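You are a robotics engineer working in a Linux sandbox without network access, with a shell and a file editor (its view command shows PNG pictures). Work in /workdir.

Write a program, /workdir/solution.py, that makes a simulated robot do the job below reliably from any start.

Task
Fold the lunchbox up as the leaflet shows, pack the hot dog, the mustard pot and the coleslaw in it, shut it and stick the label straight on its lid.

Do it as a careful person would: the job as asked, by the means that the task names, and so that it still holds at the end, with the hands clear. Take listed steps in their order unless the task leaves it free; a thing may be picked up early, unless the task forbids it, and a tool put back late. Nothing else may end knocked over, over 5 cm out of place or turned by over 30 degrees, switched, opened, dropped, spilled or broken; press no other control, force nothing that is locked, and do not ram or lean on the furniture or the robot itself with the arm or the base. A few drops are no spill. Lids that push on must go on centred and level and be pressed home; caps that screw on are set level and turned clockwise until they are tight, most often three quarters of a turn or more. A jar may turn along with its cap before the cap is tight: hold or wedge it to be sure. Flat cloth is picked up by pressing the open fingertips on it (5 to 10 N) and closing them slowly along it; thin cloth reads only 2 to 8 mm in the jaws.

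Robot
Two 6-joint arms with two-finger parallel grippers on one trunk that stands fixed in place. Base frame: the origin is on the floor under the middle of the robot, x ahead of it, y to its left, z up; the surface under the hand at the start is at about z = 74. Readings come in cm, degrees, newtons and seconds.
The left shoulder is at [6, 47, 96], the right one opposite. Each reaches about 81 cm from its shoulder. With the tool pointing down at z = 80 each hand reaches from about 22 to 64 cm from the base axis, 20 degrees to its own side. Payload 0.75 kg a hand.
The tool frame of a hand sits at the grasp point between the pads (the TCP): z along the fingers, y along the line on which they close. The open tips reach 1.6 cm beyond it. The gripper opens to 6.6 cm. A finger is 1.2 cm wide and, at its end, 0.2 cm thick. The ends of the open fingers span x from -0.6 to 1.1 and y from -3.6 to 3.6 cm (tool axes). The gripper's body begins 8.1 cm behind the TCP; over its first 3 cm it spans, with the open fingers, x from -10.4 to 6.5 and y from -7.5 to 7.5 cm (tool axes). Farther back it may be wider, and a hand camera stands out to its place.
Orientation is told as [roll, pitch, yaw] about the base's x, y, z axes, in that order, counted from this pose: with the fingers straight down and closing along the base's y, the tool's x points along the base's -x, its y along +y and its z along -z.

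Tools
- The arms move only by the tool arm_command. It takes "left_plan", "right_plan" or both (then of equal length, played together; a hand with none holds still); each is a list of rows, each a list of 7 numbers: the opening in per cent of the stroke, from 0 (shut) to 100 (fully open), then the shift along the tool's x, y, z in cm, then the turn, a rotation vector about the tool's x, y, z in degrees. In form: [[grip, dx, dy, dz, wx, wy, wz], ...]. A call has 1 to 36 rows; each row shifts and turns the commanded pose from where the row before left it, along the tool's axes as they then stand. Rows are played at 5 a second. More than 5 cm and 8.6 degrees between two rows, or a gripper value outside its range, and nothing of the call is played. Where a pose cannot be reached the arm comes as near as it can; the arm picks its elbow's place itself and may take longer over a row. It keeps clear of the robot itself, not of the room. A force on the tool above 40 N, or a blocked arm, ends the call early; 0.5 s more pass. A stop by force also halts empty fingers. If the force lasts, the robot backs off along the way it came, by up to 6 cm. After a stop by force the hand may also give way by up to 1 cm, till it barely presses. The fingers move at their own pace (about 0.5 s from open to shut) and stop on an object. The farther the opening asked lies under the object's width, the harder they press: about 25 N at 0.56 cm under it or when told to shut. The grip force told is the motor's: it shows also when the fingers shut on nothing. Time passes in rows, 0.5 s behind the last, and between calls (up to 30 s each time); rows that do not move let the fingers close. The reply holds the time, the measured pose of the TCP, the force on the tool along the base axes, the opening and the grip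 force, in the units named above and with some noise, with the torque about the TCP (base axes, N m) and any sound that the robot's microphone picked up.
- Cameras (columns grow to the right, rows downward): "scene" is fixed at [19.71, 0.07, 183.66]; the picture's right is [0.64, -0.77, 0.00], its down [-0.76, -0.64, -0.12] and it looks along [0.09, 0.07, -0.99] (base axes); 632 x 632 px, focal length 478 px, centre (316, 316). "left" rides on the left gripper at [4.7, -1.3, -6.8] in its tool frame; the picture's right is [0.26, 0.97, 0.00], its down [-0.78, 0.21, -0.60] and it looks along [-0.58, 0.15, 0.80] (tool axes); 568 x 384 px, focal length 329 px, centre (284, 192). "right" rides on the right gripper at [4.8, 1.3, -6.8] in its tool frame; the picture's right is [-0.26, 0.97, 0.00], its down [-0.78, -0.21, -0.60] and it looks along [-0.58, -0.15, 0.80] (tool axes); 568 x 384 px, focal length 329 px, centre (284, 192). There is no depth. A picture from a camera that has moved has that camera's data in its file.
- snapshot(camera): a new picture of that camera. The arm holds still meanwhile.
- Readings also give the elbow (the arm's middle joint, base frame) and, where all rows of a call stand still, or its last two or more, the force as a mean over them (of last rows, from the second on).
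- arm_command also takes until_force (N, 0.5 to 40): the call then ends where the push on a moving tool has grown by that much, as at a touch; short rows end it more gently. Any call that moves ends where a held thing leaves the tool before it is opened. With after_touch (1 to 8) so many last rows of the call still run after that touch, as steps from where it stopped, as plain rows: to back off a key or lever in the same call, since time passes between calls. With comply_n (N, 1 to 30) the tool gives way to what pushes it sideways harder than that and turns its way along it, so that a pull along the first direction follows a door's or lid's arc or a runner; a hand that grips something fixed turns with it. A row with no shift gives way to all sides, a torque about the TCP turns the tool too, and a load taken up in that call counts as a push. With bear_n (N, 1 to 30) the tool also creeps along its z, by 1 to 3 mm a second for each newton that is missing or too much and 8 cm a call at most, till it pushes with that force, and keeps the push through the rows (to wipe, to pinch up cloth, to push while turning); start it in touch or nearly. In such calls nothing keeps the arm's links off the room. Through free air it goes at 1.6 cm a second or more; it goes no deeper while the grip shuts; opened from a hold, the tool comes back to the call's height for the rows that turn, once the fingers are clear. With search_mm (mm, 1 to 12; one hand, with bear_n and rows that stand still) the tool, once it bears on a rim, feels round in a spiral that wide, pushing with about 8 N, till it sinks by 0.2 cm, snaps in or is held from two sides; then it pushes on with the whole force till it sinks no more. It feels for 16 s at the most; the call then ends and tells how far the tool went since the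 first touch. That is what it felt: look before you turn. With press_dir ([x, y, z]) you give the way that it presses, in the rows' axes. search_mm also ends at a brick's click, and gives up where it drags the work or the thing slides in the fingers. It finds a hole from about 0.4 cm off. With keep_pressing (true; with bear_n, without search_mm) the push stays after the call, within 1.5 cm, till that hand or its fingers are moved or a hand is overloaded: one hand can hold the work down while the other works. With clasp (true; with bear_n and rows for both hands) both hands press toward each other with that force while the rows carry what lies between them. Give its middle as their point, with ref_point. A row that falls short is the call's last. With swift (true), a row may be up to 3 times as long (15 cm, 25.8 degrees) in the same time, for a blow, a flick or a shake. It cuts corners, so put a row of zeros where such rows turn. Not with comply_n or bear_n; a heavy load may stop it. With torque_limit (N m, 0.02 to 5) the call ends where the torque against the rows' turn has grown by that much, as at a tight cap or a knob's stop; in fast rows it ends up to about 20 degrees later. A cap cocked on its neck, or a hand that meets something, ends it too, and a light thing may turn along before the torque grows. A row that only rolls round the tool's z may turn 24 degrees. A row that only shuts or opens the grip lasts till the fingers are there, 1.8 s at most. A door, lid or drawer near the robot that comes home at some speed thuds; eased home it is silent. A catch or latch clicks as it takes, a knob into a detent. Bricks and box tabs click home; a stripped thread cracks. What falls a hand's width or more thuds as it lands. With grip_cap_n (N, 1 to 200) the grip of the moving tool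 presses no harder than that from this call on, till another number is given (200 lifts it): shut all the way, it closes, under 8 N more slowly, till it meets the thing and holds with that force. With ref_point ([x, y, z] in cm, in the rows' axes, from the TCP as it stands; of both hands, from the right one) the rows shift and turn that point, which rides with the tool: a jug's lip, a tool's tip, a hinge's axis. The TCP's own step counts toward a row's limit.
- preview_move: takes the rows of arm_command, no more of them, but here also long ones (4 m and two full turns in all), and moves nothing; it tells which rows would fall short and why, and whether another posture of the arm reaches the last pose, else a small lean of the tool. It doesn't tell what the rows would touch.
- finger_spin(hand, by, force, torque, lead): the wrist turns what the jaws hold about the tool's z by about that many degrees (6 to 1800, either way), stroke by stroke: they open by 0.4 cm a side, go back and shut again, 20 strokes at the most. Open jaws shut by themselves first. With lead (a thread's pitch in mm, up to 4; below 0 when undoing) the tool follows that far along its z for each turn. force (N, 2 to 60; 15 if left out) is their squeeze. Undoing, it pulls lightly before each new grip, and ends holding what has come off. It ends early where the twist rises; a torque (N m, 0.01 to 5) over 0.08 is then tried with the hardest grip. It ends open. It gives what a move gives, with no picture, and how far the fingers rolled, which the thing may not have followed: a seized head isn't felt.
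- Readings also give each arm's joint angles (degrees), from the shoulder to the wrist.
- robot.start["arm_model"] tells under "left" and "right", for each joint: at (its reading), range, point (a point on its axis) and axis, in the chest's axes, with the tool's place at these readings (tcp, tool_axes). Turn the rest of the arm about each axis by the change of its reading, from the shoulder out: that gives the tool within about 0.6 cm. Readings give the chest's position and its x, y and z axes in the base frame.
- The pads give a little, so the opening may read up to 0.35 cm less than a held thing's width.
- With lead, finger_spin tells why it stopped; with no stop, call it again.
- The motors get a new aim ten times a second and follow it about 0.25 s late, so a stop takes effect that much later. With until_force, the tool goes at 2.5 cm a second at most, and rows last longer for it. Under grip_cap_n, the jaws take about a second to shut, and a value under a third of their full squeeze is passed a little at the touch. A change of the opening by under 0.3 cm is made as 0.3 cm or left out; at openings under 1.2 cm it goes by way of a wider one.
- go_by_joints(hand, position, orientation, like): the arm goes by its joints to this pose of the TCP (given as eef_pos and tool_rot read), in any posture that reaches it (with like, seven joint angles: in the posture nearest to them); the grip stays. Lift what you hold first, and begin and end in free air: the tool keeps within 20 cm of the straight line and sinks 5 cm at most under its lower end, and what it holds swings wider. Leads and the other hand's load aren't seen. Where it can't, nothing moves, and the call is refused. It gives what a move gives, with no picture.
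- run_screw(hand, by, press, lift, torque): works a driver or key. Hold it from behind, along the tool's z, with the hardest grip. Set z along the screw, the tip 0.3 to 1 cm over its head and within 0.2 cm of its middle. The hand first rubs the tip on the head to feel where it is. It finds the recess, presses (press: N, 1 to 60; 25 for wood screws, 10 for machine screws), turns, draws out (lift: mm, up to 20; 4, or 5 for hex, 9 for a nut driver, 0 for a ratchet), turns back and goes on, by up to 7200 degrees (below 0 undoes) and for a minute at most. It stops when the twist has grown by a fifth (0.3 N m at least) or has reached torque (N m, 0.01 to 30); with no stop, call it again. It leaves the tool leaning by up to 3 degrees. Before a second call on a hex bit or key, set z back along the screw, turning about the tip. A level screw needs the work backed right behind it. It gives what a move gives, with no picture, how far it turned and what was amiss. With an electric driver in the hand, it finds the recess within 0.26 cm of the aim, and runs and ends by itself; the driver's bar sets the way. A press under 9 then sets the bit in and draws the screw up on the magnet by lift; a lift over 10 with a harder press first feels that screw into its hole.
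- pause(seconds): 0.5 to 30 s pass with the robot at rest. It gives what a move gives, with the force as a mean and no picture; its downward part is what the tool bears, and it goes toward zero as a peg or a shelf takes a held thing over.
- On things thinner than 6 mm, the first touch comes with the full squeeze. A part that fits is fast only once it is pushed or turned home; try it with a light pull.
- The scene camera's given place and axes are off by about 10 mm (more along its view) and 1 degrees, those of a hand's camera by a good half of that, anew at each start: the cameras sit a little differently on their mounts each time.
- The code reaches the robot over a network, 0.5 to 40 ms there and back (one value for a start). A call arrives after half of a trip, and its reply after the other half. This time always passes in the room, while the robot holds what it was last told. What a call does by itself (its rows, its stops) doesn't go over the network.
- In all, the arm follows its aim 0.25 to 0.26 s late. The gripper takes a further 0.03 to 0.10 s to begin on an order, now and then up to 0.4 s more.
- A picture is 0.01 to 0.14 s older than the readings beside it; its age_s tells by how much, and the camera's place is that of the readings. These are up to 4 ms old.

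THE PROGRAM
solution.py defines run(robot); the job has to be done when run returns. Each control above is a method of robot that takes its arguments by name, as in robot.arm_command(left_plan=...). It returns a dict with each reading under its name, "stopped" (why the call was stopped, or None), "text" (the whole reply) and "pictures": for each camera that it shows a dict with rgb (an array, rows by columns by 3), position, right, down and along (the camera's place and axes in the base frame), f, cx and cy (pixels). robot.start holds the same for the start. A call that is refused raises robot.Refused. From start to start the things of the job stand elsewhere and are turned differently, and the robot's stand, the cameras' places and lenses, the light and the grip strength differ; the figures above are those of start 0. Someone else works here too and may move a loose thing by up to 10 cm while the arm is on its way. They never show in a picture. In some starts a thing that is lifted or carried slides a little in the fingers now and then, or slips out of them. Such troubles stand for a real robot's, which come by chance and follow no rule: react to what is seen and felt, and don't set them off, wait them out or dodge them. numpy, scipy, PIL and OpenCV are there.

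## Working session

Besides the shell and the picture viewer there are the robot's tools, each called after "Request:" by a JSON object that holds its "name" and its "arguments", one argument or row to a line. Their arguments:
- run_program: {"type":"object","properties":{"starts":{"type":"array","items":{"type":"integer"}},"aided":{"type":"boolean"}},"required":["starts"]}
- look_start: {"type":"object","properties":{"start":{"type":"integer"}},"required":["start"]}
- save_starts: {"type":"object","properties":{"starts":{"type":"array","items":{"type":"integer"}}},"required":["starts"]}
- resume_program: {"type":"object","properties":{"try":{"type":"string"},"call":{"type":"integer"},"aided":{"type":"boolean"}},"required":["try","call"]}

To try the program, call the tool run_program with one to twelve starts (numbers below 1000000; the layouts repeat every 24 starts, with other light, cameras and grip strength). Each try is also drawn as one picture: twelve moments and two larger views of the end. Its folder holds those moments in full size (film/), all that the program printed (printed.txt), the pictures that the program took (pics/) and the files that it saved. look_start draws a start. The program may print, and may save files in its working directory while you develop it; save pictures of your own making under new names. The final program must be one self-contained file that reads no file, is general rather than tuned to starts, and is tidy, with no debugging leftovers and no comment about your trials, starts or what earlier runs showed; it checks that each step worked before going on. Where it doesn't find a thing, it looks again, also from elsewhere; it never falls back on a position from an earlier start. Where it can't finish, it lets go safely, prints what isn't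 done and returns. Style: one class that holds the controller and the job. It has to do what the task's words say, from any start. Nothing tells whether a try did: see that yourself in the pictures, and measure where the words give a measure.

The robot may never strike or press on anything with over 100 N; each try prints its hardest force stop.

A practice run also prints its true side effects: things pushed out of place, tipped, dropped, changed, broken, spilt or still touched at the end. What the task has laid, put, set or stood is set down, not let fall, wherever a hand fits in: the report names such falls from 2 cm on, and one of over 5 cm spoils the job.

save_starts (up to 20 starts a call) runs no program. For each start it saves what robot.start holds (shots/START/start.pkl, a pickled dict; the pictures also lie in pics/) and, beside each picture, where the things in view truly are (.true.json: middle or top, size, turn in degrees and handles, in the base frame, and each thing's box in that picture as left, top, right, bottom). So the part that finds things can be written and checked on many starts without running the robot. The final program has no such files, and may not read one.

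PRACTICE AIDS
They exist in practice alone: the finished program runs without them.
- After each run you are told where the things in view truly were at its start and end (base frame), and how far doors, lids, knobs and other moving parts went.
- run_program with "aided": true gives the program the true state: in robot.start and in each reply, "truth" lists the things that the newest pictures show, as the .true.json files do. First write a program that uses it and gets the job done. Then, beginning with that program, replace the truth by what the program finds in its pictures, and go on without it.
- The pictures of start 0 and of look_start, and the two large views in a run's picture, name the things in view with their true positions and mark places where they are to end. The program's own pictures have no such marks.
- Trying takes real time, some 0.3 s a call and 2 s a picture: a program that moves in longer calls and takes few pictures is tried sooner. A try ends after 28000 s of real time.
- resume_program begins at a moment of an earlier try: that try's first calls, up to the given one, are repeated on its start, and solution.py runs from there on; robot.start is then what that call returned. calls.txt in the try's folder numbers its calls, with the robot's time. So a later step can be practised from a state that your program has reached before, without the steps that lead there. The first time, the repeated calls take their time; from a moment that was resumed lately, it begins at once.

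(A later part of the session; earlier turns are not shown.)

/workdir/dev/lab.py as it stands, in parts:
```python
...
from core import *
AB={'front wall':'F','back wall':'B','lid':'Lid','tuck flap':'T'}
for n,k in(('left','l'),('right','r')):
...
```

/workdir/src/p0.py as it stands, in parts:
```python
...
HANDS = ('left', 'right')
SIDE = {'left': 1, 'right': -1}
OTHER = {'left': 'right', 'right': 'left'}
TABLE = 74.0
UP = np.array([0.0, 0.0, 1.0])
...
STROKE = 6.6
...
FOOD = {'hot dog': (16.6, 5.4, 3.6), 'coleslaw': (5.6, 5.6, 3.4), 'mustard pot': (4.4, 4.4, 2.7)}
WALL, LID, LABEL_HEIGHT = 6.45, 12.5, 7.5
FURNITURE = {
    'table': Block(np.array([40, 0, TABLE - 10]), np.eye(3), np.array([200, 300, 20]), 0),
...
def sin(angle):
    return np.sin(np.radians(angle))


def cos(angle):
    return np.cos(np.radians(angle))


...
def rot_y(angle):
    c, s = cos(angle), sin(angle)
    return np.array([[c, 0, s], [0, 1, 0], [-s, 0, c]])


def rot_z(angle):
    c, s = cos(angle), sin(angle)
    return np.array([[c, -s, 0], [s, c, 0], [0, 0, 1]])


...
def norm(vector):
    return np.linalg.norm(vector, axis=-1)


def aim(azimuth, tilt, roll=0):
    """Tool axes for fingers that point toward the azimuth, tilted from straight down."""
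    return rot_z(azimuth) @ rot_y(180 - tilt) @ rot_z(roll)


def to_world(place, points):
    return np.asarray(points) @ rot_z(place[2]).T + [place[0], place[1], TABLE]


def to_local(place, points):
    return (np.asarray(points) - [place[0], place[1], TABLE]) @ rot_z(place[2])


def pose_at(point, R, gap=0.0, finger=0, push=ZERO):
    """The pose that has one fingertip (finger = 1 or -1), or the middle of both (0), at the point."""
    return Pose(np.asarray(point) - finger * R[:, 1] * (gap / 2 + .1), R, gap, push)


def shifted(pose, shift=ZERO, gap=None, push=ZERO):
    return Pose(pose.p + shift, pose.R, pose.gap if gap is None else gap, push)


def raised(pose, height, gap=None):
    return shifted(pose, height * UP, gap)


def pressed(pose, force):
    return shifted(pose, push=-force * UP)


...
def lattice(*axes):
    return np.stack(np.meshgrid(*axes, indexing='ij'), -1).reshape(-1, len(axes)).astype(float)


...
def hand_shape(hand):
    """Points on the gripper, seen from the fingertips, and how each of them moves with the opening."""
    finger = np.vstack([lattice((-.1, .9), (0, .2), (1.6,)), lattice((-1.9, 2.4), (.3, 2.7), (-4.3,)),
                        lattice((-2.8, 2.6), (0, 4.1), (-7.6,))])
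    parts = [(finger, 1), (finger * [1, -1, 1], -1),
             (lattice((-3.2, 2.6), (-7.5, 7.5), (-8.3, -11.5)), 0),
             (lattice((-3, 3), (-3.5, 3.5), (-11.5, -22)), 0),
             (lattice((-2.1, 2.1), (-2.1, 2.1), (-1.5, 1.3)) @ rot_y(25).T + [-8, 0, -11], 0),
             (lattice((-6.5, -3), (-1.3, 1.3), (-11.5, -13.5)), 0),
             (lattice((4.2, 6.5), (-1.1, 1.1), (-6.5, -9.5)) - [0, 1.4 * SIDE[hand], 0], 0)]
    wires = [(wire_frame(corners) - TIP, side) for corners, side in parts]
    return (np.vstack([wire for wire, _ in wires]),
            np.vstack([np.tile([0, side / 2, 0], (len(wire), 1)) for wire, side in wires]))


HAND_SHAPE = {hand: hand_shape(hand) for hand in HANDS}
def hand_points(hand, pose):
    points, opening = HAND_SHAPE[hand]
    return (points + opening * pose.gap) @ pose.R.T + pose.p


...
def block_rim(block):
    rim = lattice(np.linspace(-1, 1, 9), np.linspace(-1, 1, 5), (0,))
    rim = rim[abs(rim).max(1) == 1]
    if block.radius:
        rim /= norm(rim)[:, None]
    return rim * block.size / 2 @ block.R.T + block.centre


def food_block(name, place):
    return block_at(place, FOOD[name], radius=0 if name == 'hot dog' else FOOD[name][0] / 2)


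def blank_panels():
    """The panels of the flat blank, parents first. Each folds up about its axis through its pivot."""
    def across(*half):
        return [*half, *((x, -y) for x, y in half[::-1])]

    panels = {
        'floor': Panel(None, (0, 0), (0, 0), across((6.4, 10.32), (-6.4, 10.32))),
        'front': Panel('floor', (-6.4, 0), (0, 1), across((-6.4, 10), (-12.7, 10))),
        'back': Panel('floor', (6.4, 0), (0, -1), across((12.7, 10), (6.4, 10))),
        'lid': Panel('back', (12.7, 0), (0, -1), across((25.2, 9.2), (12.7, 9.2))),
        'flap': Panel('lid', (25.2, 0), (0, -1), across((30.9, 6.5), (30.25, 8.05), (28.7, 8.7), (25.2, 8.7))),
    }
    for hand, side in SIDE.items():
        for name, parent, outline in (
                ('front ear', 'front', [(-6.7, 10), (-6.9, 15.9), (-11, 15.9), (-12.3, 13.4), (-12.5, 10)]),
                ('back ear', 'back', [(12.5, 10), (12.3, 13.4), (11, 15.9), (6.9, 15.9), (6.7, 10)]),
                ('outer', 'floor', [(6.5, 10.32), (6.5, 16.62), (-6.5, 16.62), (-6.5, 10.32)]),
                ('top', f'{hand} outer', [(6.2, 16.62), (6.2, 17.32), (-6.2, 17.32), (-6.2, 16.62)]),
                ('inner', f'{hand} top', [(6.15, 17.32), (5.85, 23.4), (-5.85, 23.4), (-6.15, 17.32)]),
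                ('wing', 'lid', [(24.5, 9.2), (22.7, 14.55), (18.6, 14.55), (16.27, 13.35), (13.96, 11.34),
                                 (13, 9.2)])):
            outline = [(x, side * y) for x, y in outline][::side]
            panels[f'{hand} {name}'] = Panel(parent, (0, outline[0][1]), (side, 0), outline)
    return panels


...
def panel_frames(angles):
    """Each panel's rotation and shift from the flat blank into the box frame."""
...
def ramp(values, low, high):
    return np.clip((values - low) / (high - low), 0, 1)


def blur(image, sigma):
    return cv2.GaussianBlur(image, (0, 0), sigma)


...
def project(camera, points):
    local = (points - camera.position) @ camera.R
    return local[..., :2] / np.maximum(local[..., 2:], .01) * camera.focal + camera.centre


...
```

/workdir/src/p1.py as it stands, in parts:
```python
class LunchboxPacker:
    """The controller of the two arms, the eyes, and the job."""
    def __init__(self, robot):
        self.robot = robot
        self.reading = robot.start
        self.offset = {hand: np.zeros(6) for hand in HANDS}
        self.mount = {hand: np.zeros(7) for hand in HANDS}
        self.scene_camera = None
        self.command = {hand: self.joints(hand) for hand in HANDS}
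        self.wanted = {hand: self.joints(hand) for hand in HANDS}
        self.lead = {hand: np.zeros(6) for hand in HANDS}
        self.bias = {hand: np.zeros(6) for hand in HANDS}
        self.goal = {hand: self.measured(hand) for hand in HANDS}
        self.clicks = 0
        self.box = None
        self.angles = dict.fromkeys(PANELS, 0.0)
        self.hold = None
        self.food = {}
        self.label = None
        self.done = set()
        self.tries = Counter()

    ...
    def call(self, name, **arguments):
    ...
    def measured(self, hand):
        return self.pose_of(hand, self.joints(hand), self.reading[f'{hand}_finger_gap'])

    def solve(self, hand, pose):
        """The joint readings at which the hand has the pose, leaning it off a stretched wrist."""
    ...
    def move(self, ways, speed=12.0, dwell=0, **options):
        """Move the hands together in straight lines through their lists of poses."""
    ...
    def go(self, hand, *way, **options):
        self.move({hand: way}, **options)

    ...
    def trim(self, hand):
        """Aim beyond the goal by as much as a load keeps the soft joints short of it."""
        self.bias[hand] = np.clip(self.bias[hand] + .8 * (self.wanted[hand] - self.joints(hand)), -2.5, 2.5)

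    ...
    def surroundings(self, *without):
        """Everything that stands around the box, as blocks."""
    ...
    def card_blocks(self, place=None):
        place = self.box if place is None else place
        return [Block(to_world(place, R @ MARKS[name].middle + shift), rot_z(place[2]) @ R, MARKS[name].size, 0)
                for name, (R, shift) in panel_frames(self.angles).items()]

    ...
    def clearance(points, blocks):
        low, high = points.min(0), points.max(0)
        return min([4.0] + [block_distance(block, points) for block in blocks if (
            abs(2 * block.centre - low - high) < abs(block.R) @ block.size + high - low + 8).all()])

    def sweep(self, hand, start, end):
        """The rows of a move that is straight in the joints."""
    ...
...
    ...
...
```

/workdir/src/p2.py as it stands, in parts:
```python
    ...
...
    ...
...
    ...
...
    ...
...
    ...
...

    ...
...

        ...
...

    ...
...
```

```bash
            points = hand_points(hand, pose)
            return min(self.clearance(points, blocks), neighbour.query(points, distance_upper_bound=6)[0].min() - 1.5)

        def cost(track):
            shortfall = max(min(2, *(room - .2 + .15 * norm(pose.p - at.p) for at, room in ends)) - clear(pose)
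                            for pose in track)
            return len(track) + 200 * max(0, shortfall)

        ends = [(pose, clear(pose)) for pose in (start, end)]
        outward = np.array([0, SIDE[hand], .4])
        nodes = [start, end, self.parked(hand)]
        for pose in (start, end):
            detours = (4 * UP, 9 * UP, 16 * UP, -6 * pose.R[:, 2], 7 * outward, 15 * outward,
                       [-5, 0, 7], [-5, 10 * SIDE[hand], 12], (TABLE + 32 - pose.p[2]) * UP)
            nodes += [node for node in map(partial(shifted, pose), detours) if self.room(hand, node, blocks) > 1]
        queue, ticket, reached = [(0, 0, 0, 0, None, [])], itertools.count(1), set()
        while True:
            _, _, spent, node, origin, rows = heapq.heappop(queue)
            if node in reached:
                continue
            ahead = norm(nodes[node].p - end.p) / 3.2
            if origin is not None:
                leg = self.sweep(hand, nodes[origin], nodes[node])
                spent += 2 + cost(leg + [blend(a, b, .5) for a, b in zip([nodes[origin]] + leg, leg)]) / 2
                heapq.heappush(queue, (spent + ahead, next(ticket), spent, node, None, rows + leg))
            elif node == 1:
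                return rows
            else:
                reached.add(node)
                for k, pose in enumerate(nodes):
                    least = sum(max(norm(a.p - b.p) / 3.2, norm(turn_between(a.R, b.R)) / 6)
                                for a, b in ((nodes[node], pose), (pose, end)))
                    heapq.heappush(queue, (spent + 1.3 * least + 5 * (k != 1), next(ticket), spent, k, node, rows))

    def travel(self, ends):
        """Bring the hands to their poses through free air, together where they stay well apart."""
        tracks, poses = {}, dict(self.goal)
        for hand, end in ends.items():
            tracks[hand] = self.route(hand, end, poses[OTHER[hand]])
            poses[hand] = end
        if len(tracks) == 2:
            for k in range(max(map(len, tracks.values()))):
                left, right = (hand_points(hand, tracks[hand][min(k, len(tracks[hand]) - 1)]) for hand in HANDS)
                if cKDTree(left).query(right, distance_upper_bound=5)[0].min() < 4:
                    for hand, track in tracks.items():
                        self.play({hand: track})
                    return
        if tracks:
            self.play(tracks)

    @staticmethod
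    def parked(hand):
        return pose_at([30, 44 * SIDE[hand], 98], aim(-25 * SIDE[hand], 10), STROKE)

E
cat > p2.py <<'E'
    # ---- Pictures

    def look(self, name):
        """Take a picture, with its colours balanced on the table and its camera placed."""
        picture = self.call('snapshot', camera=name)['pictures'][name]
        axes = Rotation.from_matrix(np.stack([picture[key] for key in ('right', 'down', 'along')], 1)).as_matrix()
        view = SimpleNamespace(name=name, rgb=np.asarray(picture['rgb']), camera=SimpleNamespace(
            position=np.array(picture['position'], float), R=axes, focal=picture['f'],
            centre=np.array([picture['cx'], picture['cy']]) - .5))
        if name in HANDS:
            view.joints, view.told = self.joints(name), view.camera
            view.camera = self.hand_camera(view, self.offset[name], self.mount[name])
        elif self.scene_camera:
            view.camera = self.scene_camera
        self.develop(view)
        return view

    @staticmethod
    def hand_camera(view, offset, mount):
        """Where a hand's camera truly was, given the errors of the joints and of its mount."""
        told_tcp, told_axes = forward(view.name, view.joints)
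        tcp, axes = forward(view.name, view.joints + offset)
        return SimpleNamespace(position=tcp + axes @ ((view.told.position - told_tcp) @ told_axes + mount[:3]),
                               R=axes @ rot_vector(mount[3:6]) @ told_axes.T @ view.told.R,
                               focal=view.told.focal * (1 + mount[6] / 100), centre=view.told.centre)

    @staticmethod
    def develop(view):
        """Add balanced colours, and a map that is 1 on card, -1 on the table and 0 on anything dark."""
        camera, colours = view.camera, blur(view.rgb.astype(np.float32), .7)
        pixels = np.dstack(np.meshgrid(np.arange(colours.shape[1]), np.arange(colours.shape[0])))
        rays = np.dstack([(pixels - camera.centre) / camera.focal, np.ones(colours.shape[:2])]) @ camera.R.T
        ground = camera.position + rays * (TABLE - camera.position[2]) / np.minimum(rays[..., 2:], -1e-3)
        view.bench = (ground[..., 0] > 8) & (ground[..., 0] < 64) & (abs(ground[..., 1] - 3) < 50)
        table = colours[view.bench][::7] if view.bench.mean() > .03 else colours.reshape(-1, 3)[::7]
        white = np.median(table[table.sum(1) >= .93 * np.percentile(table.sum(1), 97)], axis=0)
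        view.colours = colours / np.maximum(white, 60).astype(np.float32)
        view.light = view.colours.mean(2) + .015
        view.warm = (view.colours[..., 0] - view.colours[..., 2]) / (3 * view.light)
        card = ramp(view.warm - .05 * ramp(view.light, .5, .3), .05, .08)
        view.card = card - (1 - card) * ramp(view.light, .45, .6)

    def viewpoint(self, hand, target, R, height):
        """The open hand with these axes, at this height, looking at the target as nearly as it can."""
        gaze, camera = R @ GAZE[hand], R @ (CAMERA[hand] - TIP)
        point = target - gaze * (target[2] - TABLE - height - camera[2]) / gaze[2] - camera
        point[0] = np.clip(point[0], 24, 54)
        for share in np.linspace(0, 1, 21):
            pose = pose_at(point + ([34, 24 * SIDE[hand], point[2]] - point) * share, R, STROKE)
            if self.room(hand, pose, []) > 0 and self.solve(hand, pose)[2] > 40:
                break
        return pose

    def lookout(self, hand, target, azimuth, tilt, height):
        """The handiest pose from which the camera looks at the target in the given direction."""
        blocks = self.surroundings() + self.card_blocks()
        straighten = Rotation.align_vectors([UP, [0, 1, 0]], [GAZE[hand], [0, 1, 0]], [100, 1])[0].as_matrix()

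        def merit(pose):
            room = self.room(hand, pose, blocks)
            if room < -50:
                return -1e6
            miss = norm(np.cross(target - pose.p, pose.R @ GAZE[hand]))
            effort = abs(self.solve(hand, pose) - self.wanted[hand]).max() + .3 * abs(self.solve(hand, pose)[5])
            return 100 * min(room, 3) - 15 * miss - effort

        return max((self.viewpoint(hand, target, aim(azimuth, tilt, spin) @ straighten, height + extra)
                    for spin in (0, -45, 45, -90, 90, -135, 135) for extra in (0, 7)),
                   key=lambda pose: merit(pose) - 6 * pose.p[2])

    @staticmethod
    def rate(view, layers, probes, places):
        """For each place of a thing, the weighted sum of the picture's layers at the thing's probes."""
        points, layer, weights = probes
        camera, height, width = view.camera, *layers.shape[1:]
        scores = np.zeros(len(places))
        for yaw in np.unique(places[:, 2]):
            chosen = places[:, 2] == yaw
            origins = (np.c_[places[chosen, :2], np.full(chosen.sum(), TABLE)] - camera.position) @ camera.R
            x, y, z = (origins.T[:, :, None].astype(np.float32)
                       + (points @ rot_z(yaw).T @ camera.R).T[:, None].astype(np.float32))
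            zoom = np.float32(camera.focal) / np.maximum(z, .01)
            columns = np.rint(x * zoom + np.float32(camera.centre[0])).astype(np.int32)
            rows = np.rint(y * zoom + np.float32(camera.centre[1])).astype(np.int32)
            inside = (columns >= 0) & (columns < width) & (rows >= 0) & (rows < height)
            scores[chosen] = (layers.take(((layer * height + rows) * width + columns) * inside) * inside) @ weights
        return scores

    def best_place(self, clues, place, reach, step, turn=0, turn_step=1):
        """Search a grid of places. A clue is a view with its layers and probes."""
        shifts, turns = (size * np.arange(-round(span / size), round(span / size) + 1)
                         for span, size in ((reach, step), (turn, turn_step)))
        places = lattice(shifts, shifts, turns) + place
        scores = sum(self.rate(*clue, places) for clue in clues) - 1e-6 * norm(places - place)
        return places[scores.argmax()], scores.max()

    @staticmethod
    def scale(view, point):
        """Pixels per cm at the point."""
        return view.camera.focal / max(norm(point - view.camera.position), 15)

    # ---- Calibration on the flat blank

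    def spot_blank(self, view, guess, reach, turn):
        """The place of the flat blank as it appears in one picture, and how much of it shows (cm2)."""
        points = np.vstack([marks.face for marks in MARKS.values()] + [(OUTLINE + 1.2 * OUTWARD)[::3]])
        weights = np.concatenate([np.full(len(marks.face), marks.area) for marks in MARKS.values()])
        weights = np.r_[weights, np.full(len(points) - len(weights), -3.0)]
        layers = blur(view.card * view.bench, .5 * self.scale(view, to_world(guess, ZERO)))[None]
        place, _ = self.best_place([(view, layers, (points[::2], 0, weights[::2]))], guess, reach, 2, turn, 6)
        return self.best_place([(view, layers, (points, 0, weights))], place, 2, .5, 6, 1.5)

    @staticmethod
    def outline_seen(place, camera):
        """The blank's outline as a camera sees it: the lower edge on the near side, else the upper."""
        points, outward = to_world(place, OUTLINE), OUTWARD @ rot_z(place[2]).T
        points[:, 2] += .3 * (((camera.position - points) * outward).sum(1) < 0)
        return points, outward

    def outline_matches(self, view, camera, place, reach):
        """Find the step from card to table within some pixels of each point of the outline."""
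        points, outward = self.outline_seen(place, camera)
        pixels = project(camera, points)
        normals = (project(camera, points + .1 * np.cross(UP, outward)) - pixels)[:, ::-1] * [1, -1]
        side = np.sign((normals * (project(camera, points + .1 * outward) - pixels)).sum(1))
        normals *= (side / (norm(normals) + 1e-9))[:, None]
        steps = np.arange(-reach - 5, reach + 5.1, .5)
        warm, light = (sample(image, pixels[:, None] + normals[:, None] * steps[:, None])
                       for image in (view.warm, view.light))
        drop = (warm[:, :-8] - warm[:, 8:])[:, 6:-6]
        clean = ((minimum_filter1d(light, 21, axis=1)[:, 10:-10] > .24) & (light[:, :-20] > .38)
                 & (light[:, 20:] > .85 * light[:, :-20]))
        score = (drop + (warm[:, :-4] - warm[:, 4:])[:, 8:-8]) * clean
        index, peak = np.arange(len(points)), np.clip(score.argmax(1), 1, score.shape[1] - 2)
        good = (drop[index, peak] > .045) & clean[index, peak - 1] & clean[index, peak + 1]
        before, top, after = (score[index, peak + k] for k in (-1, 0, 1))
        found = steps[10 + peak] + .5 * np.clip(.5 * (before - after) / np.minimum(before - 2 * top + after, -1e-6),
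                                                -1, 1)
        return index[good], (pixels + normals * found[:, None])[good], normals[good]

    def trace_blank(self, view, reach):
        """Match the outline in a view. The view keeps the matches and the camera that fits them."""
        def camera(change):
            turn = rot_vector(change[3:])
            return SimpleNamespace(position=middle + turn @ (view.camera.position - middle) + change[:3],
                                   R=turn @ view.camera.R, focal=view.camera.focal, centre=view.camera.centre)

        def misfit(change):
            return np.r_[((project(camera(change), points) - pixels) * normals).sum(1), .18 * noise * change]

        view.place, _ = self.spot_blank(view, self.box, reach, 6)
        middle, change = to_world(view.place, ZERO), np.zeros(6)
        scale = self.scale(view, middle)
        for span, noise in ((round(1.8 * scale), .4 * scale), (round(scale), .2 * scale), (5, 1), (3, .5)):
            index, pixels, normals = self.outline_matches(view, camera(change), view.place, span)
            if len(index) < 30:
                return False
            points = self.outline_seen(view.place, view.camera)[0][index]
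            fit = least_squares(misfit, change, loss='cauchy', f_scale=noise)
            change = fit.x
        good = abs(fit.fun[:-6]) < 1
        view.matches, view.fitted = (index[good], pixels[good], normals[good]), camera(change)
        return good.sum() >= 50 and good.mean() > .65

    def fit_arms(self, views):
        """Find the errors of joints and camera mounts, and the blank's place, that agree with all views."""
        spread = np.tile([.7, .5, .6, 2.5, 1.5, 2.5, .5, .5, .5, .5, .5, .3, .4], 2)
        outlines = [to_local(self.box, self.outline_seen(self.box, view.camera)[0][view.matches[0]]) for view in views]

        def misfit(values):
            parts = [values[:26] / spread]
            for view, outline in zip(views, outlines):
                own = values[13 * HANDS.index(view.name):]
                pixels = project(self.hand_camera(view, own[:6], own[6:13]), to_world(self.box + values[26:], outline))
                parts.append(.4 * ((pixels - view.matches[1]) * view.matches[2]).sum(1))
            return np.concatenate(parts)

        fit = least_squares(misfit, np.zeros(29))
        if np.std(fit.fun[26:]) > 1:
            raise RuntimeError('the pictures of the blank do not agree')
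        self.box = self.box + fit.x[26:]
        for hand, own in zip(HANDS, fit.x[:26].reshape(2, 13)):
            self.offset[hand], self.mount[hand] = own[:6], own[6:]

    def calibrate(self):
        """Use the flat blank as a target to learn where the hands and the cameras truly are."""
        for hand in HANDS:
            self.anchor(hand, self.parked(hand))
        self.box, shown = self.spot_blank(self.look('scene'), np.array([32.0, 8, 0]), 30, 60)
        if shown < 500:
            for hand in HANDS:
                self.travel({hand: self.lookout(hand, np.array([38, 8, TABLE]), -70 * SIDE[hand], 30, 28)})
                self.box, shown = max((self.box, shown), self.spot_blank(self.look(hand), np.array([32.0, 8, 0]), 30, 60),
                                      key=lambda found: found[1])
        views = []
        for hand in ('right', 'left'):
            side = SIDE[hand]
            for azimuth, tilt, roll, height in ((60, 5, 0, 24), (50, 30, -85, 17), (100, 15, -25, 13),
                                                (75, -8, 20, 13), (100, 30, 95, 17), (45, 15, 60, 22)):
                self.travel({hand: self.viewpoint(hand, self.spot(9, 3 * side), aim(-side * azimuth, tilt, -side * roll),
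                                                  height)})
                view = self.look(hand)
                if self.trace_blank(view, 8):
                    views.append(view)
            self.travel({hand: self.parked(hand)})
            if sum(view.name == hand for view in views) < 4:
                raise RuntimeError(f'the {hand} camera did not find the blank')
        self.fit_arms(views)
        view = self.look('scene')
        if self.trace_blank(view, 8):
            view.fitted.position = to_world(self.box, to_local(view.place, view.fitted.position))
            view.fitted.R = rot_z(self.box[2] - view.place[2]) @ view.fitted.R
            self.scene_camera = view.fitted
        self.done.add('calibrated')

    # ---- Seeing the box

    @staticmethod
    def edge_maps(view):
        """Edges on and around card in eight directions, and where the picture is not hidden by the robot."""
        known = 1 - grow(cv2.morphologyEx(1 - abs(view.card), cv2.MORPH_OPEN, np.ones((5, 5), np.uint8)), 3)
        near = known * grow(ramp(view.card, 0, 1), 3)
        slopes = [np.gradient(blur(image, .7)) for image in (np.log(view.light + .06), 2.5 * view.warm)]
        across = [np.sqrt(sum((dx * np.float32(cos(22.5 * k)) + dy * np.float32(sin(22.5 * k))) ** 2
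                              for dy, dx in slopes)) for k in range(8)]
        strength = [np.maximum(across[(k + 4) % 8] - 1.5 * across[k] - .006, 0) for k in range(8)]
        return [edge / (edge + .03) * near for edge in strength], known

    def box_layers(self, view, width):
        """The edge maps, widened to so many cm and negative where there is no edge, and the card map."""
        if not hasattr(view, 'edges'):
            view.edges, view.known = self.edge_maps(view)
        scale = self.scale(view, self.spot(0, 0, 4))
        pixels = width * scale
        return np.array([blur(grow(edge, .5 * pixels), .7 * pixels) - .25 * view.known for edge in view.edges]
                        + [blur(np.minimum(view.card, view.bench), max(pixels, .5 * scale))])

    @staticmethod
    def box_model(angles):
        """Points on the folded box with their weighted edge directions, then with their face normals."""
        frames = panel_frames(angles)
        rims, alongs, faces, normals = [], [], [], []
        for name, (R, shift) in frames.items():
            marks = MARKS[name]
            rims.append(marks.rim @ R.T + shift)
            alongs.append(marks.along @ R.T * np.where(marks.crease, .8 * ramp(abs(angles[name]), 5, 45), 1)[:, None])
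            faces.append(marks.face @ R.T + shift)
            normals.append(np.tile(R[:, 2] * marks.area, (len(marks.face), 1)))
        return frames, np.vstack(rims + faces), np.vstack(alongs), np.vstack(normals)

    def box_probes(self, view, model):
        """Those points of the model that the camera can see, each with its layer and weight."""
        frames, points, alongs, normals = model
        eye = to_local(self.box, view.camera.position)
        seen = np.ones(len(points), bool)
        for name, (R, shift) in frames.items():
            local, lens = (points - shift) @ R, (eye - shift) @ R
            behind = np.flatnonzero((local[:, 2] * lens[2] < 0) & (abs(local[:, 2]) > .2))
            hits = local[behind, :2] + (lens - local[behind])[:, :2] * local[behind, 2:] / (local[behind, 2:] - lens[2])
            seen[behind[(hits @ MARKS[name].normals.T < MARKS[name].bounds + .1).all(1)]] = False
        rays = (points - eye) / norm(points - eye)[:, None]
        rim = points[:len(alongs)]
        run = project(view.camera, to_world(self.box, rim + .1 * alongs)) - project(view.camera, to_world(self.box, rim))
        layer = np.r_[np.rint(np.arctan2(run[:, 1], run[:, 0]) * 8 / np.pi).astype(int) % 8, np.full(len(normals), 8)]
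        weights = np.r_[norm(np.cross(alongs, rays[:len(rim)])), .25 * abs((normals * rays[len(rim):]).sum(1))]
        return points[seen], layer[seen], weights[seen] * (.5 if view.name == 'scene' else 1)

    def fit_box(self, views, hinges, reach=4, turn=20):
        """Fit the box's place, and the angles of the hinges within their ranges, to the views."""
        def clues(angles):
            model = self.box_model(angles)
            return [(view, stack, self.box_probes(view, model)) for view, stack in zip(views, layers)]

        def merit(angles):
            return (sum(self.rate(*clue, self.box[None])[0] for clue in clues(angles))
                    - .01 * sum(abs(angles[name] - expected[name]) for name in hinges))

        expected = dict(self.angles)
        for width, angle_step, angle_reach in ((1.0, 8, 200), (.45, 4, 200), (.2, 2, 6)):
            layers = [self.box_layers(view, width) for view in views]
            self.box, _ = self.best_place(clues(self.angles), self.box, reach, width, turn, 4 * width)
            for name, (low, high) in hinges.items():
                changes = [change for change in angle_step * np.arange(-25, 26)
                           if abs(change) <= angle_reach and low <= self.angles[name] + change <= high]
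                options = [self.angles] + [{**self.angles, name: self.angles[name] + change} for change in changes]
                for child, (low, high) in hinges.items():
                    if PANELS[child].parent == name and PANELS[child].axis == PANELS[name].axis:
                        options += [{**self.angles, name: self.angles[name] + change, child: self.angles[child] - change}
                                    for change in changes if low <= self.angles[child] - change <= high]
                self.angles = max(options, key=merit)
            reach, turn = 1.5 * width, 6 * width
        final = clues(self.angles)
        self.box, _ = self.best_place(final, self.box, .24, .08, 1.2, .3)
        scores = np.zeros(2)
        for view, stack, (points, layer, weights) in final:
            weights = weights * (layer < 8)
            scores += (self.rate(view, stack, (points, layer, weights), self.box[None])[0],
                       self.rate(view, view.known[None], (points, 0, weights), self.box[None])[0])
        return scores[0] / (scores[1] + 10)

E
cat > p3.py <<'E'
    def spot(self, x, y, z=0.0):
        return to_world(self.box, [x, y, z])
E
cat > /workdir/dev/build.sh <<'E'
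cd /workdir/src; cat p0.py p1.py p2.py p3.py $(ls p[4-9].py 2>/dev/null) > final.py
E
sh /workdir/dev/build.sh; cat > /workdir/dev/tv.py <<'E'
import sys,time;sys.path[:0]=['/workdir/src','/workdir/dev']
from util import save,grid,pickle
from final import *
NM={'F':'front','B':'back','Lid':'lid','T':'flap'}
for k,h in(('l','left'),('r','right')): NM.update({k+'FE':h+' front ear',k+'BE':h+' back ear',k+'O':h+' outer',k+'T':h+' top',k+'I':h+' inner',k+'W':h+' wing'})
def overlay(s,v):
    im=v.rgb.copy();P,l,w=s.box_probes(v,s.box_model(s.angles))
    for u in project(v.camera,to_world(s.box,P[(l<8)&(w>.05)])):
        if abs(u).max()<2000: cv2.circle(im,tuple(np.rint(u).astype(int).tolist()),1,(0,255,0),-1)
    if v.name=='scene':
        u=project(v.camera,s.spot(3,0,4));im=cv2.resize(cv2.getRectSubPix(im,(284,192),tuple(map(float,u))),(568,384))
    else: im=im[::-1,::-1]
    return np.ascontiguousarray(im)
if __name__=='__main__':
    D=pickle.load(open('/workdir/dev/data5.pkl','rb'));G={}
    for d in D: G.setdefault((d['run'],d['group']),[]).append(d)
    rng=np.random.default_rng(0);ims=[]
    for k,g in G.items():
        if len(g)<3 or k[0]==65 and k[1]>71 or k==(66,95): continue
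        s=LunchboxPacker.__new__(LunchboxPacker);views=[]
        for d in g[-3:]:
            v=SimpleNamespace(name=d['name'],rgb=d['rgb'],camera=SimpleNamespace(position=d['t'],R=d['R'],focal=d['f'],centre=d['c']));s.develop(v);views.append(v)
        A={NM[a]:b for a,b in d['ang'].items()};A['floor']=0
        H=['lid','flap','left wing','right wing'] if A['right inner']>80 else ['front','back','lid','left wing','right wing','left outer']+[n for n in A if 'ear' in n]
        s.angles={n:A[n]+(rng.normal()*8 if n in H else 0) for n in A};s.box=d['box']+rng.uniform(-1,1,3)*[2,2,8];t=time.time()
        q=s.fit_box(views,{n:(A[n]-45,A[n]+45) for n in H})
        print(k,'%.1fs q%.2f'%(time.time()-t,q),s.box-d['box'],{n:round(s.angles[n]-A[n]) for n in H if abs(s.angles[n]-A[n])>4})
        if k in((67,167),(75,391)): ims+=[overlay(s,v) for v in views]
    save('a',grid(ims,3))
E
python3 /workdir/dev/tv.py
```

```text
(65, 51) 2.3s q0.20 [ 0.18 -0.07  0.22] {'back': 39, 'lid': -43, 'left wing': 6, 'left outer': 17, 'left back ear': -10, 'right front ear': 8, 'right back ear': 6}
(65, 63) 2.5s q0.26 [ 0.22  0.18 -0.76] {'front': -24, 'back': 26, 'lid': -34, 'left wing': -12, 'left outer': -5, 'left back ear': 21, 'right back ear': 11}
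(65, 71) 2.5s q0.32 [0.03 0.11 0.44] {'front': -12, 'back': 5, 'lid': -8, 'left wing': -5, 'left back ear': -6, 'right front ear': 4}
(66, 82) 2.1s q0.12 [-0.47 -0.05  0.63] {'front': 18, 'back': -44, 'lid': -30, 'left wing': -7, 'right wing': 8, 'left outer': 8, 'left front ear': 5, 'left back ear': -20, 'right back ear': -4}
(66, 105) 2.1s q0.30 [-0.01 -0.01  0.28] {'back': 9, 'lid': -14, 'left wing': -7, 'right wing': -7, 'left front ear': -7}
(66, 121) 1.9s q0.40 [-0.02  0.33 -0.64] {}
(67, 130) 2.0s q0.29 [-0.29  0.05 -0.06] {'front': -12, 'lid': -4, 'left outer': 13, 'left front ear': 7, 'right back ear': 45}
(67, 147) 1.9s q0.32 [0.14 0.06 0.62] {'right wing': 10, 'left outer': 5, 'left front ear': 18}
(67, 167) 2.0s q0.17 [-0.48 -0.37  2.06] {'back': 26, 'lid': -42, 'left wing': -23, 'right wing': -14, 'left outer': 31}
(68, 178) 2.1s q0.33 [-0.03  0.14 -0.54] {'front': -12, 'left outer': -9, 'right front ear': -21, 'right back ear': -4}
(68, 197) 2.0s q0.28 [-0.03  0.18 -0.44] {'front': -12, 'back': -10, 'lid': 13, 'left wing': 9, 'right wing': 12, 'left front ear': -5, 'left back ear': -10, 'right back ear': 11}
(69, 223) 2.2s q0.38 [ 0.13  0.31 -0.36] {'front': -15, 'left front ear': 29, 'left back ear': 31, 'right front ear': -14}
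(72, 235) 2.2s q0.37 [ 0.29 -0.07  0.22] {'front': -14, 'back': 7, 'lid': -9, 'left wing': 6, 'left back ear': 6, 'right back ear': 31}
(72, 268) 1.2s q0.35 [-0.06  0.08  1.51] {'lid': -7, 'flap': 19, 'left wing': 6, 'right wing': 17}
(73, 287) 1.2s q0.38 [0.13 0.19 0.87] {'flap': -6, 'left wing': -17}
(73, 331) 1.2s q0.42 [-0.02  0.42  0.07] {'flap': 5}
(74, 354) 1.2s q0.41 [-0.03  0.03  0.44] {}
(74, 374) 1.3s q0.31 [-0.16  0.37  1.  ] {'lid': -5, 'flap': 14, 'left wing': 5, 'right wing': -11}
(74, 387) 1.2s q0.22 [ 0.1  -0.1   0.32] {'lid': 6, 'flap': -6, 'right wing': -10}
(75, 376) 1.2s q0.31 [ 0.21  0.26 -1.02] {'lid': 6, 'flap': -12, 'left wing': 7, 'right wing': 10}
(75, 391) 1.2s q0.36 [-0.1   0.24  0.29] {'right wing': -4}
(75, 413) 1.1s q0.23 [0.17 0.2  0.56] {'lid': -9, 'flap': -16, 'left wing': -17, 'right wing': -8}
(76, 413) 1.1s q0.43 [ 0.2  0.  -0.7] {}
(77, 409) 1.1s q0.14 [ 0.16 -0.27  0.61] {'lid': -33, 'flap': 38, 'right wing': -5}
(78, 413) 1.1s q0.25 [0.12 0.14 0.69] {'lid': -19, 'flap': 34, 'left wing': -25, 'right wing': -6}
(79, 418) 1.2s q0.52 [ 0.11 -0.18 -0.3 ] {'left wing': -17, 'right wing': -21}
```

View /workdir/v/a.png

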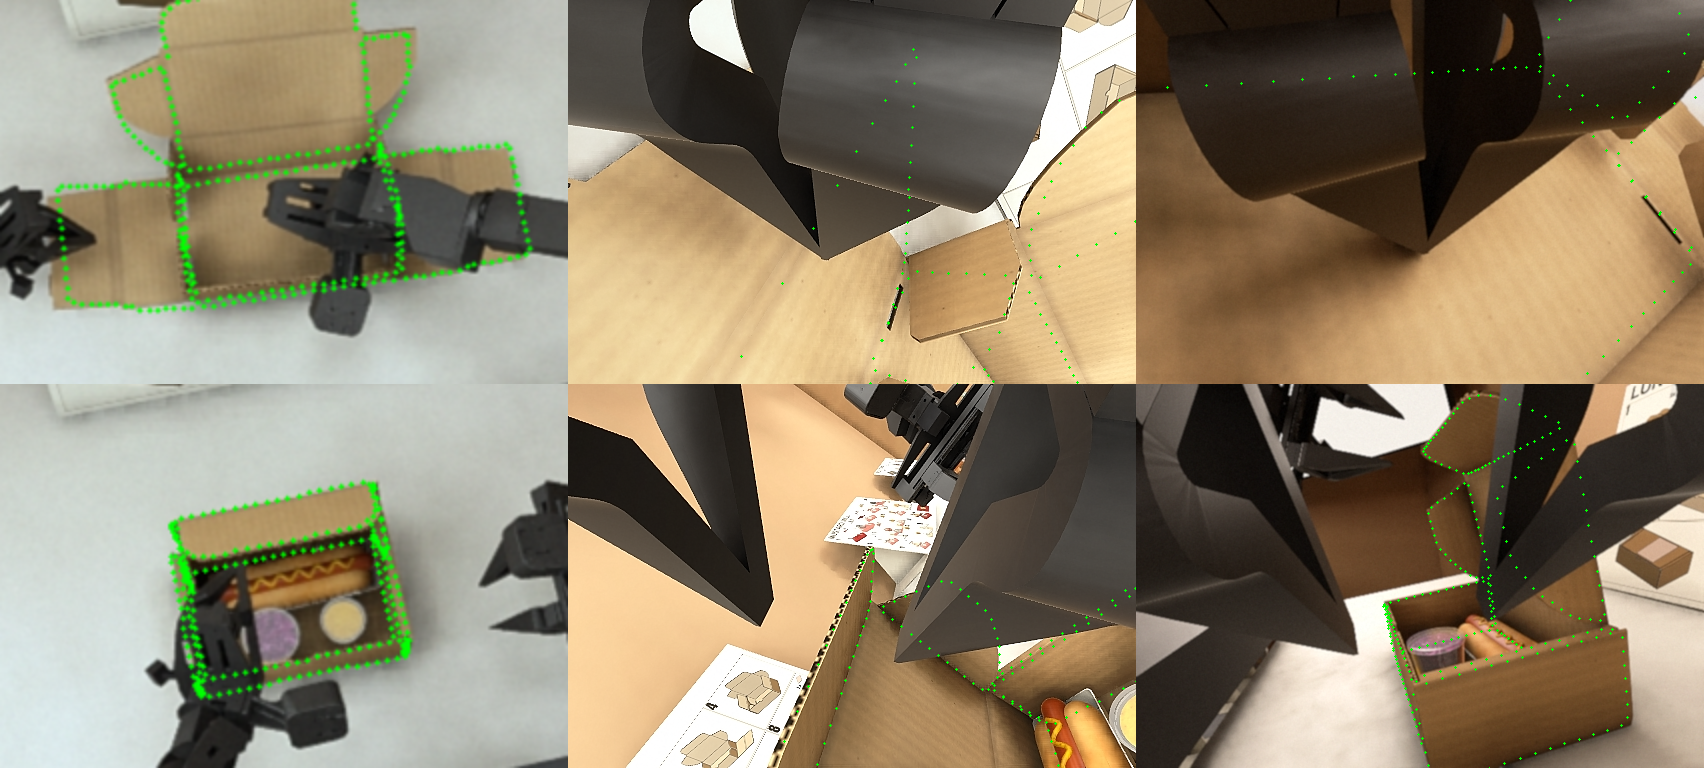

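```bash
cd /workdir/src; python3 - <<'E'
s=open('p0.py').read()
s=s.replace('''    """Points on the gripper, seen from the fingertips, and how each of them moves with the opening."""''','''    """Points on the gripper, seen from the fingertips, how they move with the opening, and its parts."""''')
s=s.replace('''            np.vstack([np.tile([0, side / 2, 0], (len(wire), 1)) for wire, side in wires]))''','''            np.vstack([np.tile([0, side / 2, 0], (len(wire), 1)) for wire, side in wires]),
            np.cumsum([len(wire) for wire, _ in wires[:-1]]))''')
s=s.replace("    points, opening = HAND_SHAPE[hand]","    points, opening, _ = HAND_SHAPE[hand]")
open('p0.py','w').write(s)
s=open('p1.py').read()
s=s.replace("        self.hold = None\n","        self.unsure = {}\n        self.hold = None\n        self.carried = None\n")
open('p1.py','w').write(s)
s=open('p2.py').read()
s=s.replace('''        self.develop(view)
        return view
''','''        view.open = np.ones(view.rgb.shape[:2], np.float32)
        for hand in HANDS:
            for part in np.split(hand_points(hand, self.measured(hand)), HAND_SHAPE[hand][2])[:2 if hand == name else None]:
                part = part[(part - view.camera.position) @ view.camera.R[:, 2] > 1]
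                if len(part) > 2:
                    cv2.fillConvexPoly(view.open, cv2.convexHull(project(view.camera, part).astype(np.int32)), 0)
        self.develop(view)
        return view
''')
s=s.replace("view.card = card - (1 - card) * ramp(view.light, .45, .6)","view.card = (card - (1 - card) * ramp(view.light, .45, .6)) * view.open")
s=s.replace("with its colours balanced on the table and its camera placed","with its camera placed, the hands masked and the colours balanced on the table")
open('p2.py','w').write(s)
E
cat > p3.py <<'E'
    def expect(self, name, angle, low, high):
        """Note where a hinge should come to rest, and in what range the next survey is to seek it."""
        self.angles[name], self.unsure[name] = angle, (low, high)

    def doubt(self, *names, by=25):
        for name in names:
            self.unsure.setdefault(name, (self.angles[name] - by, self.angles[name] + by))

    def survey(self, *hands, target=(3, 0, 5)):
        """Look at the box with these hands, or all that are free, and update its place and angles."""
        hands = hands or [hand for hand in HANDS if not self.holds(hand)]
        for azimuth, tilt, height, reach in ((60, 42, 19, 5), (80, 28, 27, 14)):
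            self.travel({hand: self.lookout(hand, self.spot(*target), self.box[2] - azimuth * SIDE[hand], tilt, height)
                         for hand in hands})
            views = [self.look(name) for name in (*hands, 'scene')]
            before = self.box, self.angles
            if self.fit_box(views, self.unsure, reach, 4 * reach) > .25:
                self.unsure = {}
                return views
            self.box, self.angles = before
        raise RuntimeError('the box does not look as it should')

    # ---- Seeing the food and the label

    @staticmethod
    def tint(view, name):
        """How well each pixel has the colour that marks a thing."""
        red, green, blue = np.moveaxis(view.colours, 2, 0) / (3 * view.light)
        if name == 'coleslaw':
            found = ramp(np.minimum(red, blue) - green, .01, .04) * ramp(view.light, .15, .25)
        elif name == 'mustard pot':
            found = ramp(2 * green - red - blue, .04, .08) * ramp(view.light, .4, .55)
        elif name == 'hot dog':
            found = ramp(red - np.maximum(green, blue), .18, .28) * ramp(view.light, .15, .25)
        else:
            found = ramp(view.light, .55, .75) * ramp(view.warm, .1, .06)
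        return found * view.open

    def food_clue(self, view, name, foot, width):
        """The sausage or a pot's top against its surroundings."""
        length, _, height = FOOD[name]
        if name == 'hot dog':
            points = lattice(np.arange(-9.5, 9.6, .5), np.arange(-1.6, 1.7, .4), (height - .7,))
            beyond = np.hypot(np.maximum(abs(points[:, 0]) - 7.2, 0), points[:, 1]) - 1.0
        else:
            points = lattice(*[np.arange(-3.6, 3.7, .4)] * 2, (height - .3,))
            beyond = norm(points[:, :2]) - (length / 2 - .3)
        points, inside = points[beyond < 1] + foot * UP, beyond[beyond < 1] < 0
        layers = blur(self.tint(view, name), width * self.scale(view, self.spot(0, 20)))[None]
        weights = np.where(inside, 1 / inside.sum(), -1 / (~inside).sum()) * (.4 if view.name == 'scene' else 1)
        return view, layers, (points, 0, weights)

    def find_food(self, views, name, guess, reach, turn=90, foot=0.0):
        """The place of a piece of food near the guess, or None."""
        turn = turn * (name == 'hot dog')
        place, _ = self.best_place([self.food_clue(view, name, foot, .5) for view in views], guess, reach, 1, turn, 9)
        clues = [self.food_clue(view, name, foot, .12) for view in views]
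        for step in (.3, .08):
            place, _ = self.best_place(clues, place, 4 * step, step, min(turn, 25 * step), 6 * step)
        shown = max(self.rate(*clue, place[None])[0] / clue[2][2].clip(0).sum() for clue in clues)
        return place if shown > .3 else None

    def seek_food(self, *names):
        """Find food anywhere on the table, looking from more places until all of it is seen."""
        views = []
        for target in ((40, 40), (34, 22), (52, 25), (36, 5)):
            self.travel({'left': self.lookout('left', np.array([*target, TABLE]), -20, 15, 27)})
            views += [self.look('left'), self.look('scene')]
            found = {name: self.find_food(views[-2:], name, np.array([*target, 0.0]), 24) for name in names}
            self.food.update({name: place for name, place in found.items() if place is not None})
            names = [name for name, place in found.items() if place is None]
            if not names:
                return
        raise RuntimeError(f'the {names[0]} is not to be seen')

    def label_clue(self, view, height, width):
        """The label's red head and white body against their surroundings."""
        spacing = max(.38, 1.5 * width)
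        points = lattice(*(spacing * (np.arange(-count, count) + .5) for count in (int(7 / spacing), int(5 / spacing))),
                         (height,))
        inside = (abs(points[:, :2]) < [5.7, 3.8]).all(1)
        head = inside & (points[:, 0] > 3.45)
        layers = np.array([blur(self.tint(view, name), width * self.scale(view, self.spot(0, -20, height)))
                           for name in ('hot dog', 'paper')])
        weights = np.r_[np.where(head, 2, -1), np.where(inside, 1 * ~head, -1)] / inside.sum()
        return view, layers, (np.r_[points, points], np.repeat([0, 1], len(points)), weights)

    def find_label(self, views, guess, reach, turn, height=LABEL_HEIGHT):
        """The place of the flat label near the guess, with its yaw toward the red head, or None."""
        place, _ = self.best_place([self.label_clue(view, height, .7) for view in views], guess, reach, 1, turn, 8)
        clues = [self.label_clue(view, height, .15) for view in views]
        for step in (.3, .08):
            place, _ = self.best_place(clues, place, 4 * step, step, 20 * step, 5 * step)
        return place if max(self.rate(*clue, place[None])[0] for clue in clues) > .5 else None

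    def seek_label(self):
        for target in ((36, -30), (30, -20), (48, -30), (36, -44)):
            self.travel({'right': self.lookout('right', np.array([*target, TABLE]), 20, 15, 29)})
            place = self.find_label([self.look('right')], np.array([*target, 0.0]), 22, 72)
            if place is not None:
                self.label = place
                return
        raise RuntimeError('the label is not to be seen')

E
cat > p4.py <<'E'
    # ---- Poses at the box

    def spot(self, x, y, z=0.0):
        return to_world(self.box, [x, y, z])

    def toward(self, x, y, z=0.0):
        return rot_z(self.box[2]) @ [x, y, z]

    def facing(self, azimuth, tilt, roll=0):
        return aim(self.box[2] + azimuth, tilt, roll)

    def inward(self, hand, x, y, z, tilt=0, turn=0, roll=90, lean=0, gap=0.0, place=None):
        """A hand that points at the box from its own side; y counts outward to that side."""
        place, side = self.box if place is None else place, SIDE[hand]
        R = rot_z(place[2]) @ rot_y(lean) @ aim(-side * (90 + turn), tilt, -side * roll)
        return pose_at(to_world(place, [x, side * y, z]), R, gap)

    def pin(self, hand, pose, force):
        """Hold the card down with the shut fingertips."""
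        self.travel({hand: raised(pose, 1.5)})
        self.go(hand, pose, pressed(pose, force))

    def pinch(self, hand, what):
        if not .1 < self.grip(hand, 0) < .7:
            raise RuntimeError(f'the fingers did not get hold of the {what}')

    def feeder_edge(self):
        """How far to the left the label's feeder reaches."""
        return to_world(self.label, lattice((-3.3, 8.6), (6,), (0,)))[:, 1].max()

    # ---- Handling food

    def food_grips(self, name, tilts):
        """Open poses around a piece of food, each with its clearance."""
        block, others = food_block(name, self.food[name]), self.surroundings(name, 'table')
        for yaw in self.food[name][2] + np.arange(0, 360, 180 if name == 'hot dog' else 15):
            for tilt in tilts:
                R = aim(yaw, tilt)
                pose = pose_at(np.r_[block.centre[:2] + R[:2, 2], TABLE + 1], R, STROKE)
                yield pose, tilt, min(1.5, *(self.room('left', raised(pose, z), others) for z in (0, 8)))

    def pick(self, name, plan):
        """Look at the food closely, let `plan` choose the grip, take it and lift it. Gives the grip."""
        self.travel({'left': self.lookout('left', to_world(self.food[name], 3 * UP), -20, 8, 17)})
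        grip = None
        for _ in range(4):
            place = self.find_food([self.look('left')], name, self.food[name], 3, 18)
            if place is None:
                self.seek_food(name)
                grip = None
            elif grip is not None and norm(place[:2] - self.food[name][:2]) < .7:
                break
            else:
                self.food[name] = place
                grip = plan()
                self.travel({'left': raised(grip, 7)})
        else:
            raise RuntimeError(f'the {name} does not stay in one place')
        self.go('left', grip, speed=8, grip_cap_n=200)
        self.go('left', shifted(grip, gap=0), dwell=6, grip_cap_n=5)
        self.carried = 'left', grip
        self.carry(name, raised(grip, 1.2))
        return grip

    def carry(self, name, *way, speed=9):
        self.go('left', *(shifted(pose, gap=0) for pose in way), speed=speed)
        if abs(self.measured('left').gap - FOOD[name][1] + .4) > 1:
            self.carried = None
            raise RuntimeError(f'the {name} is not in the fingers')

    def set_down(self, name, pose):
        self.carry(name, raised(pose, 1), raised(pose, -.1), speed=6)
        self.go('left', pose, dwell=3)
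        self.carried = None

    def parking(self, name, blocked):
        """The best grip, release pose and place for putting food beyond the working area, or None."""
        origin, others = self.food[name], self.surroundings(name, 'table')
        yaw = 180 * round(origin[2] / 180) if name == 'hot dog' else origin[2]
        places = [place for place in lattice(np.arange(24, 60, 2), (45, 47, 49), (yaw,))
                  if block_rim(food_block(name, place))[:, 0].min() > 21
                  and self.clearance(block_rim(food_block(name, place)), others + blocked) > 2.8]
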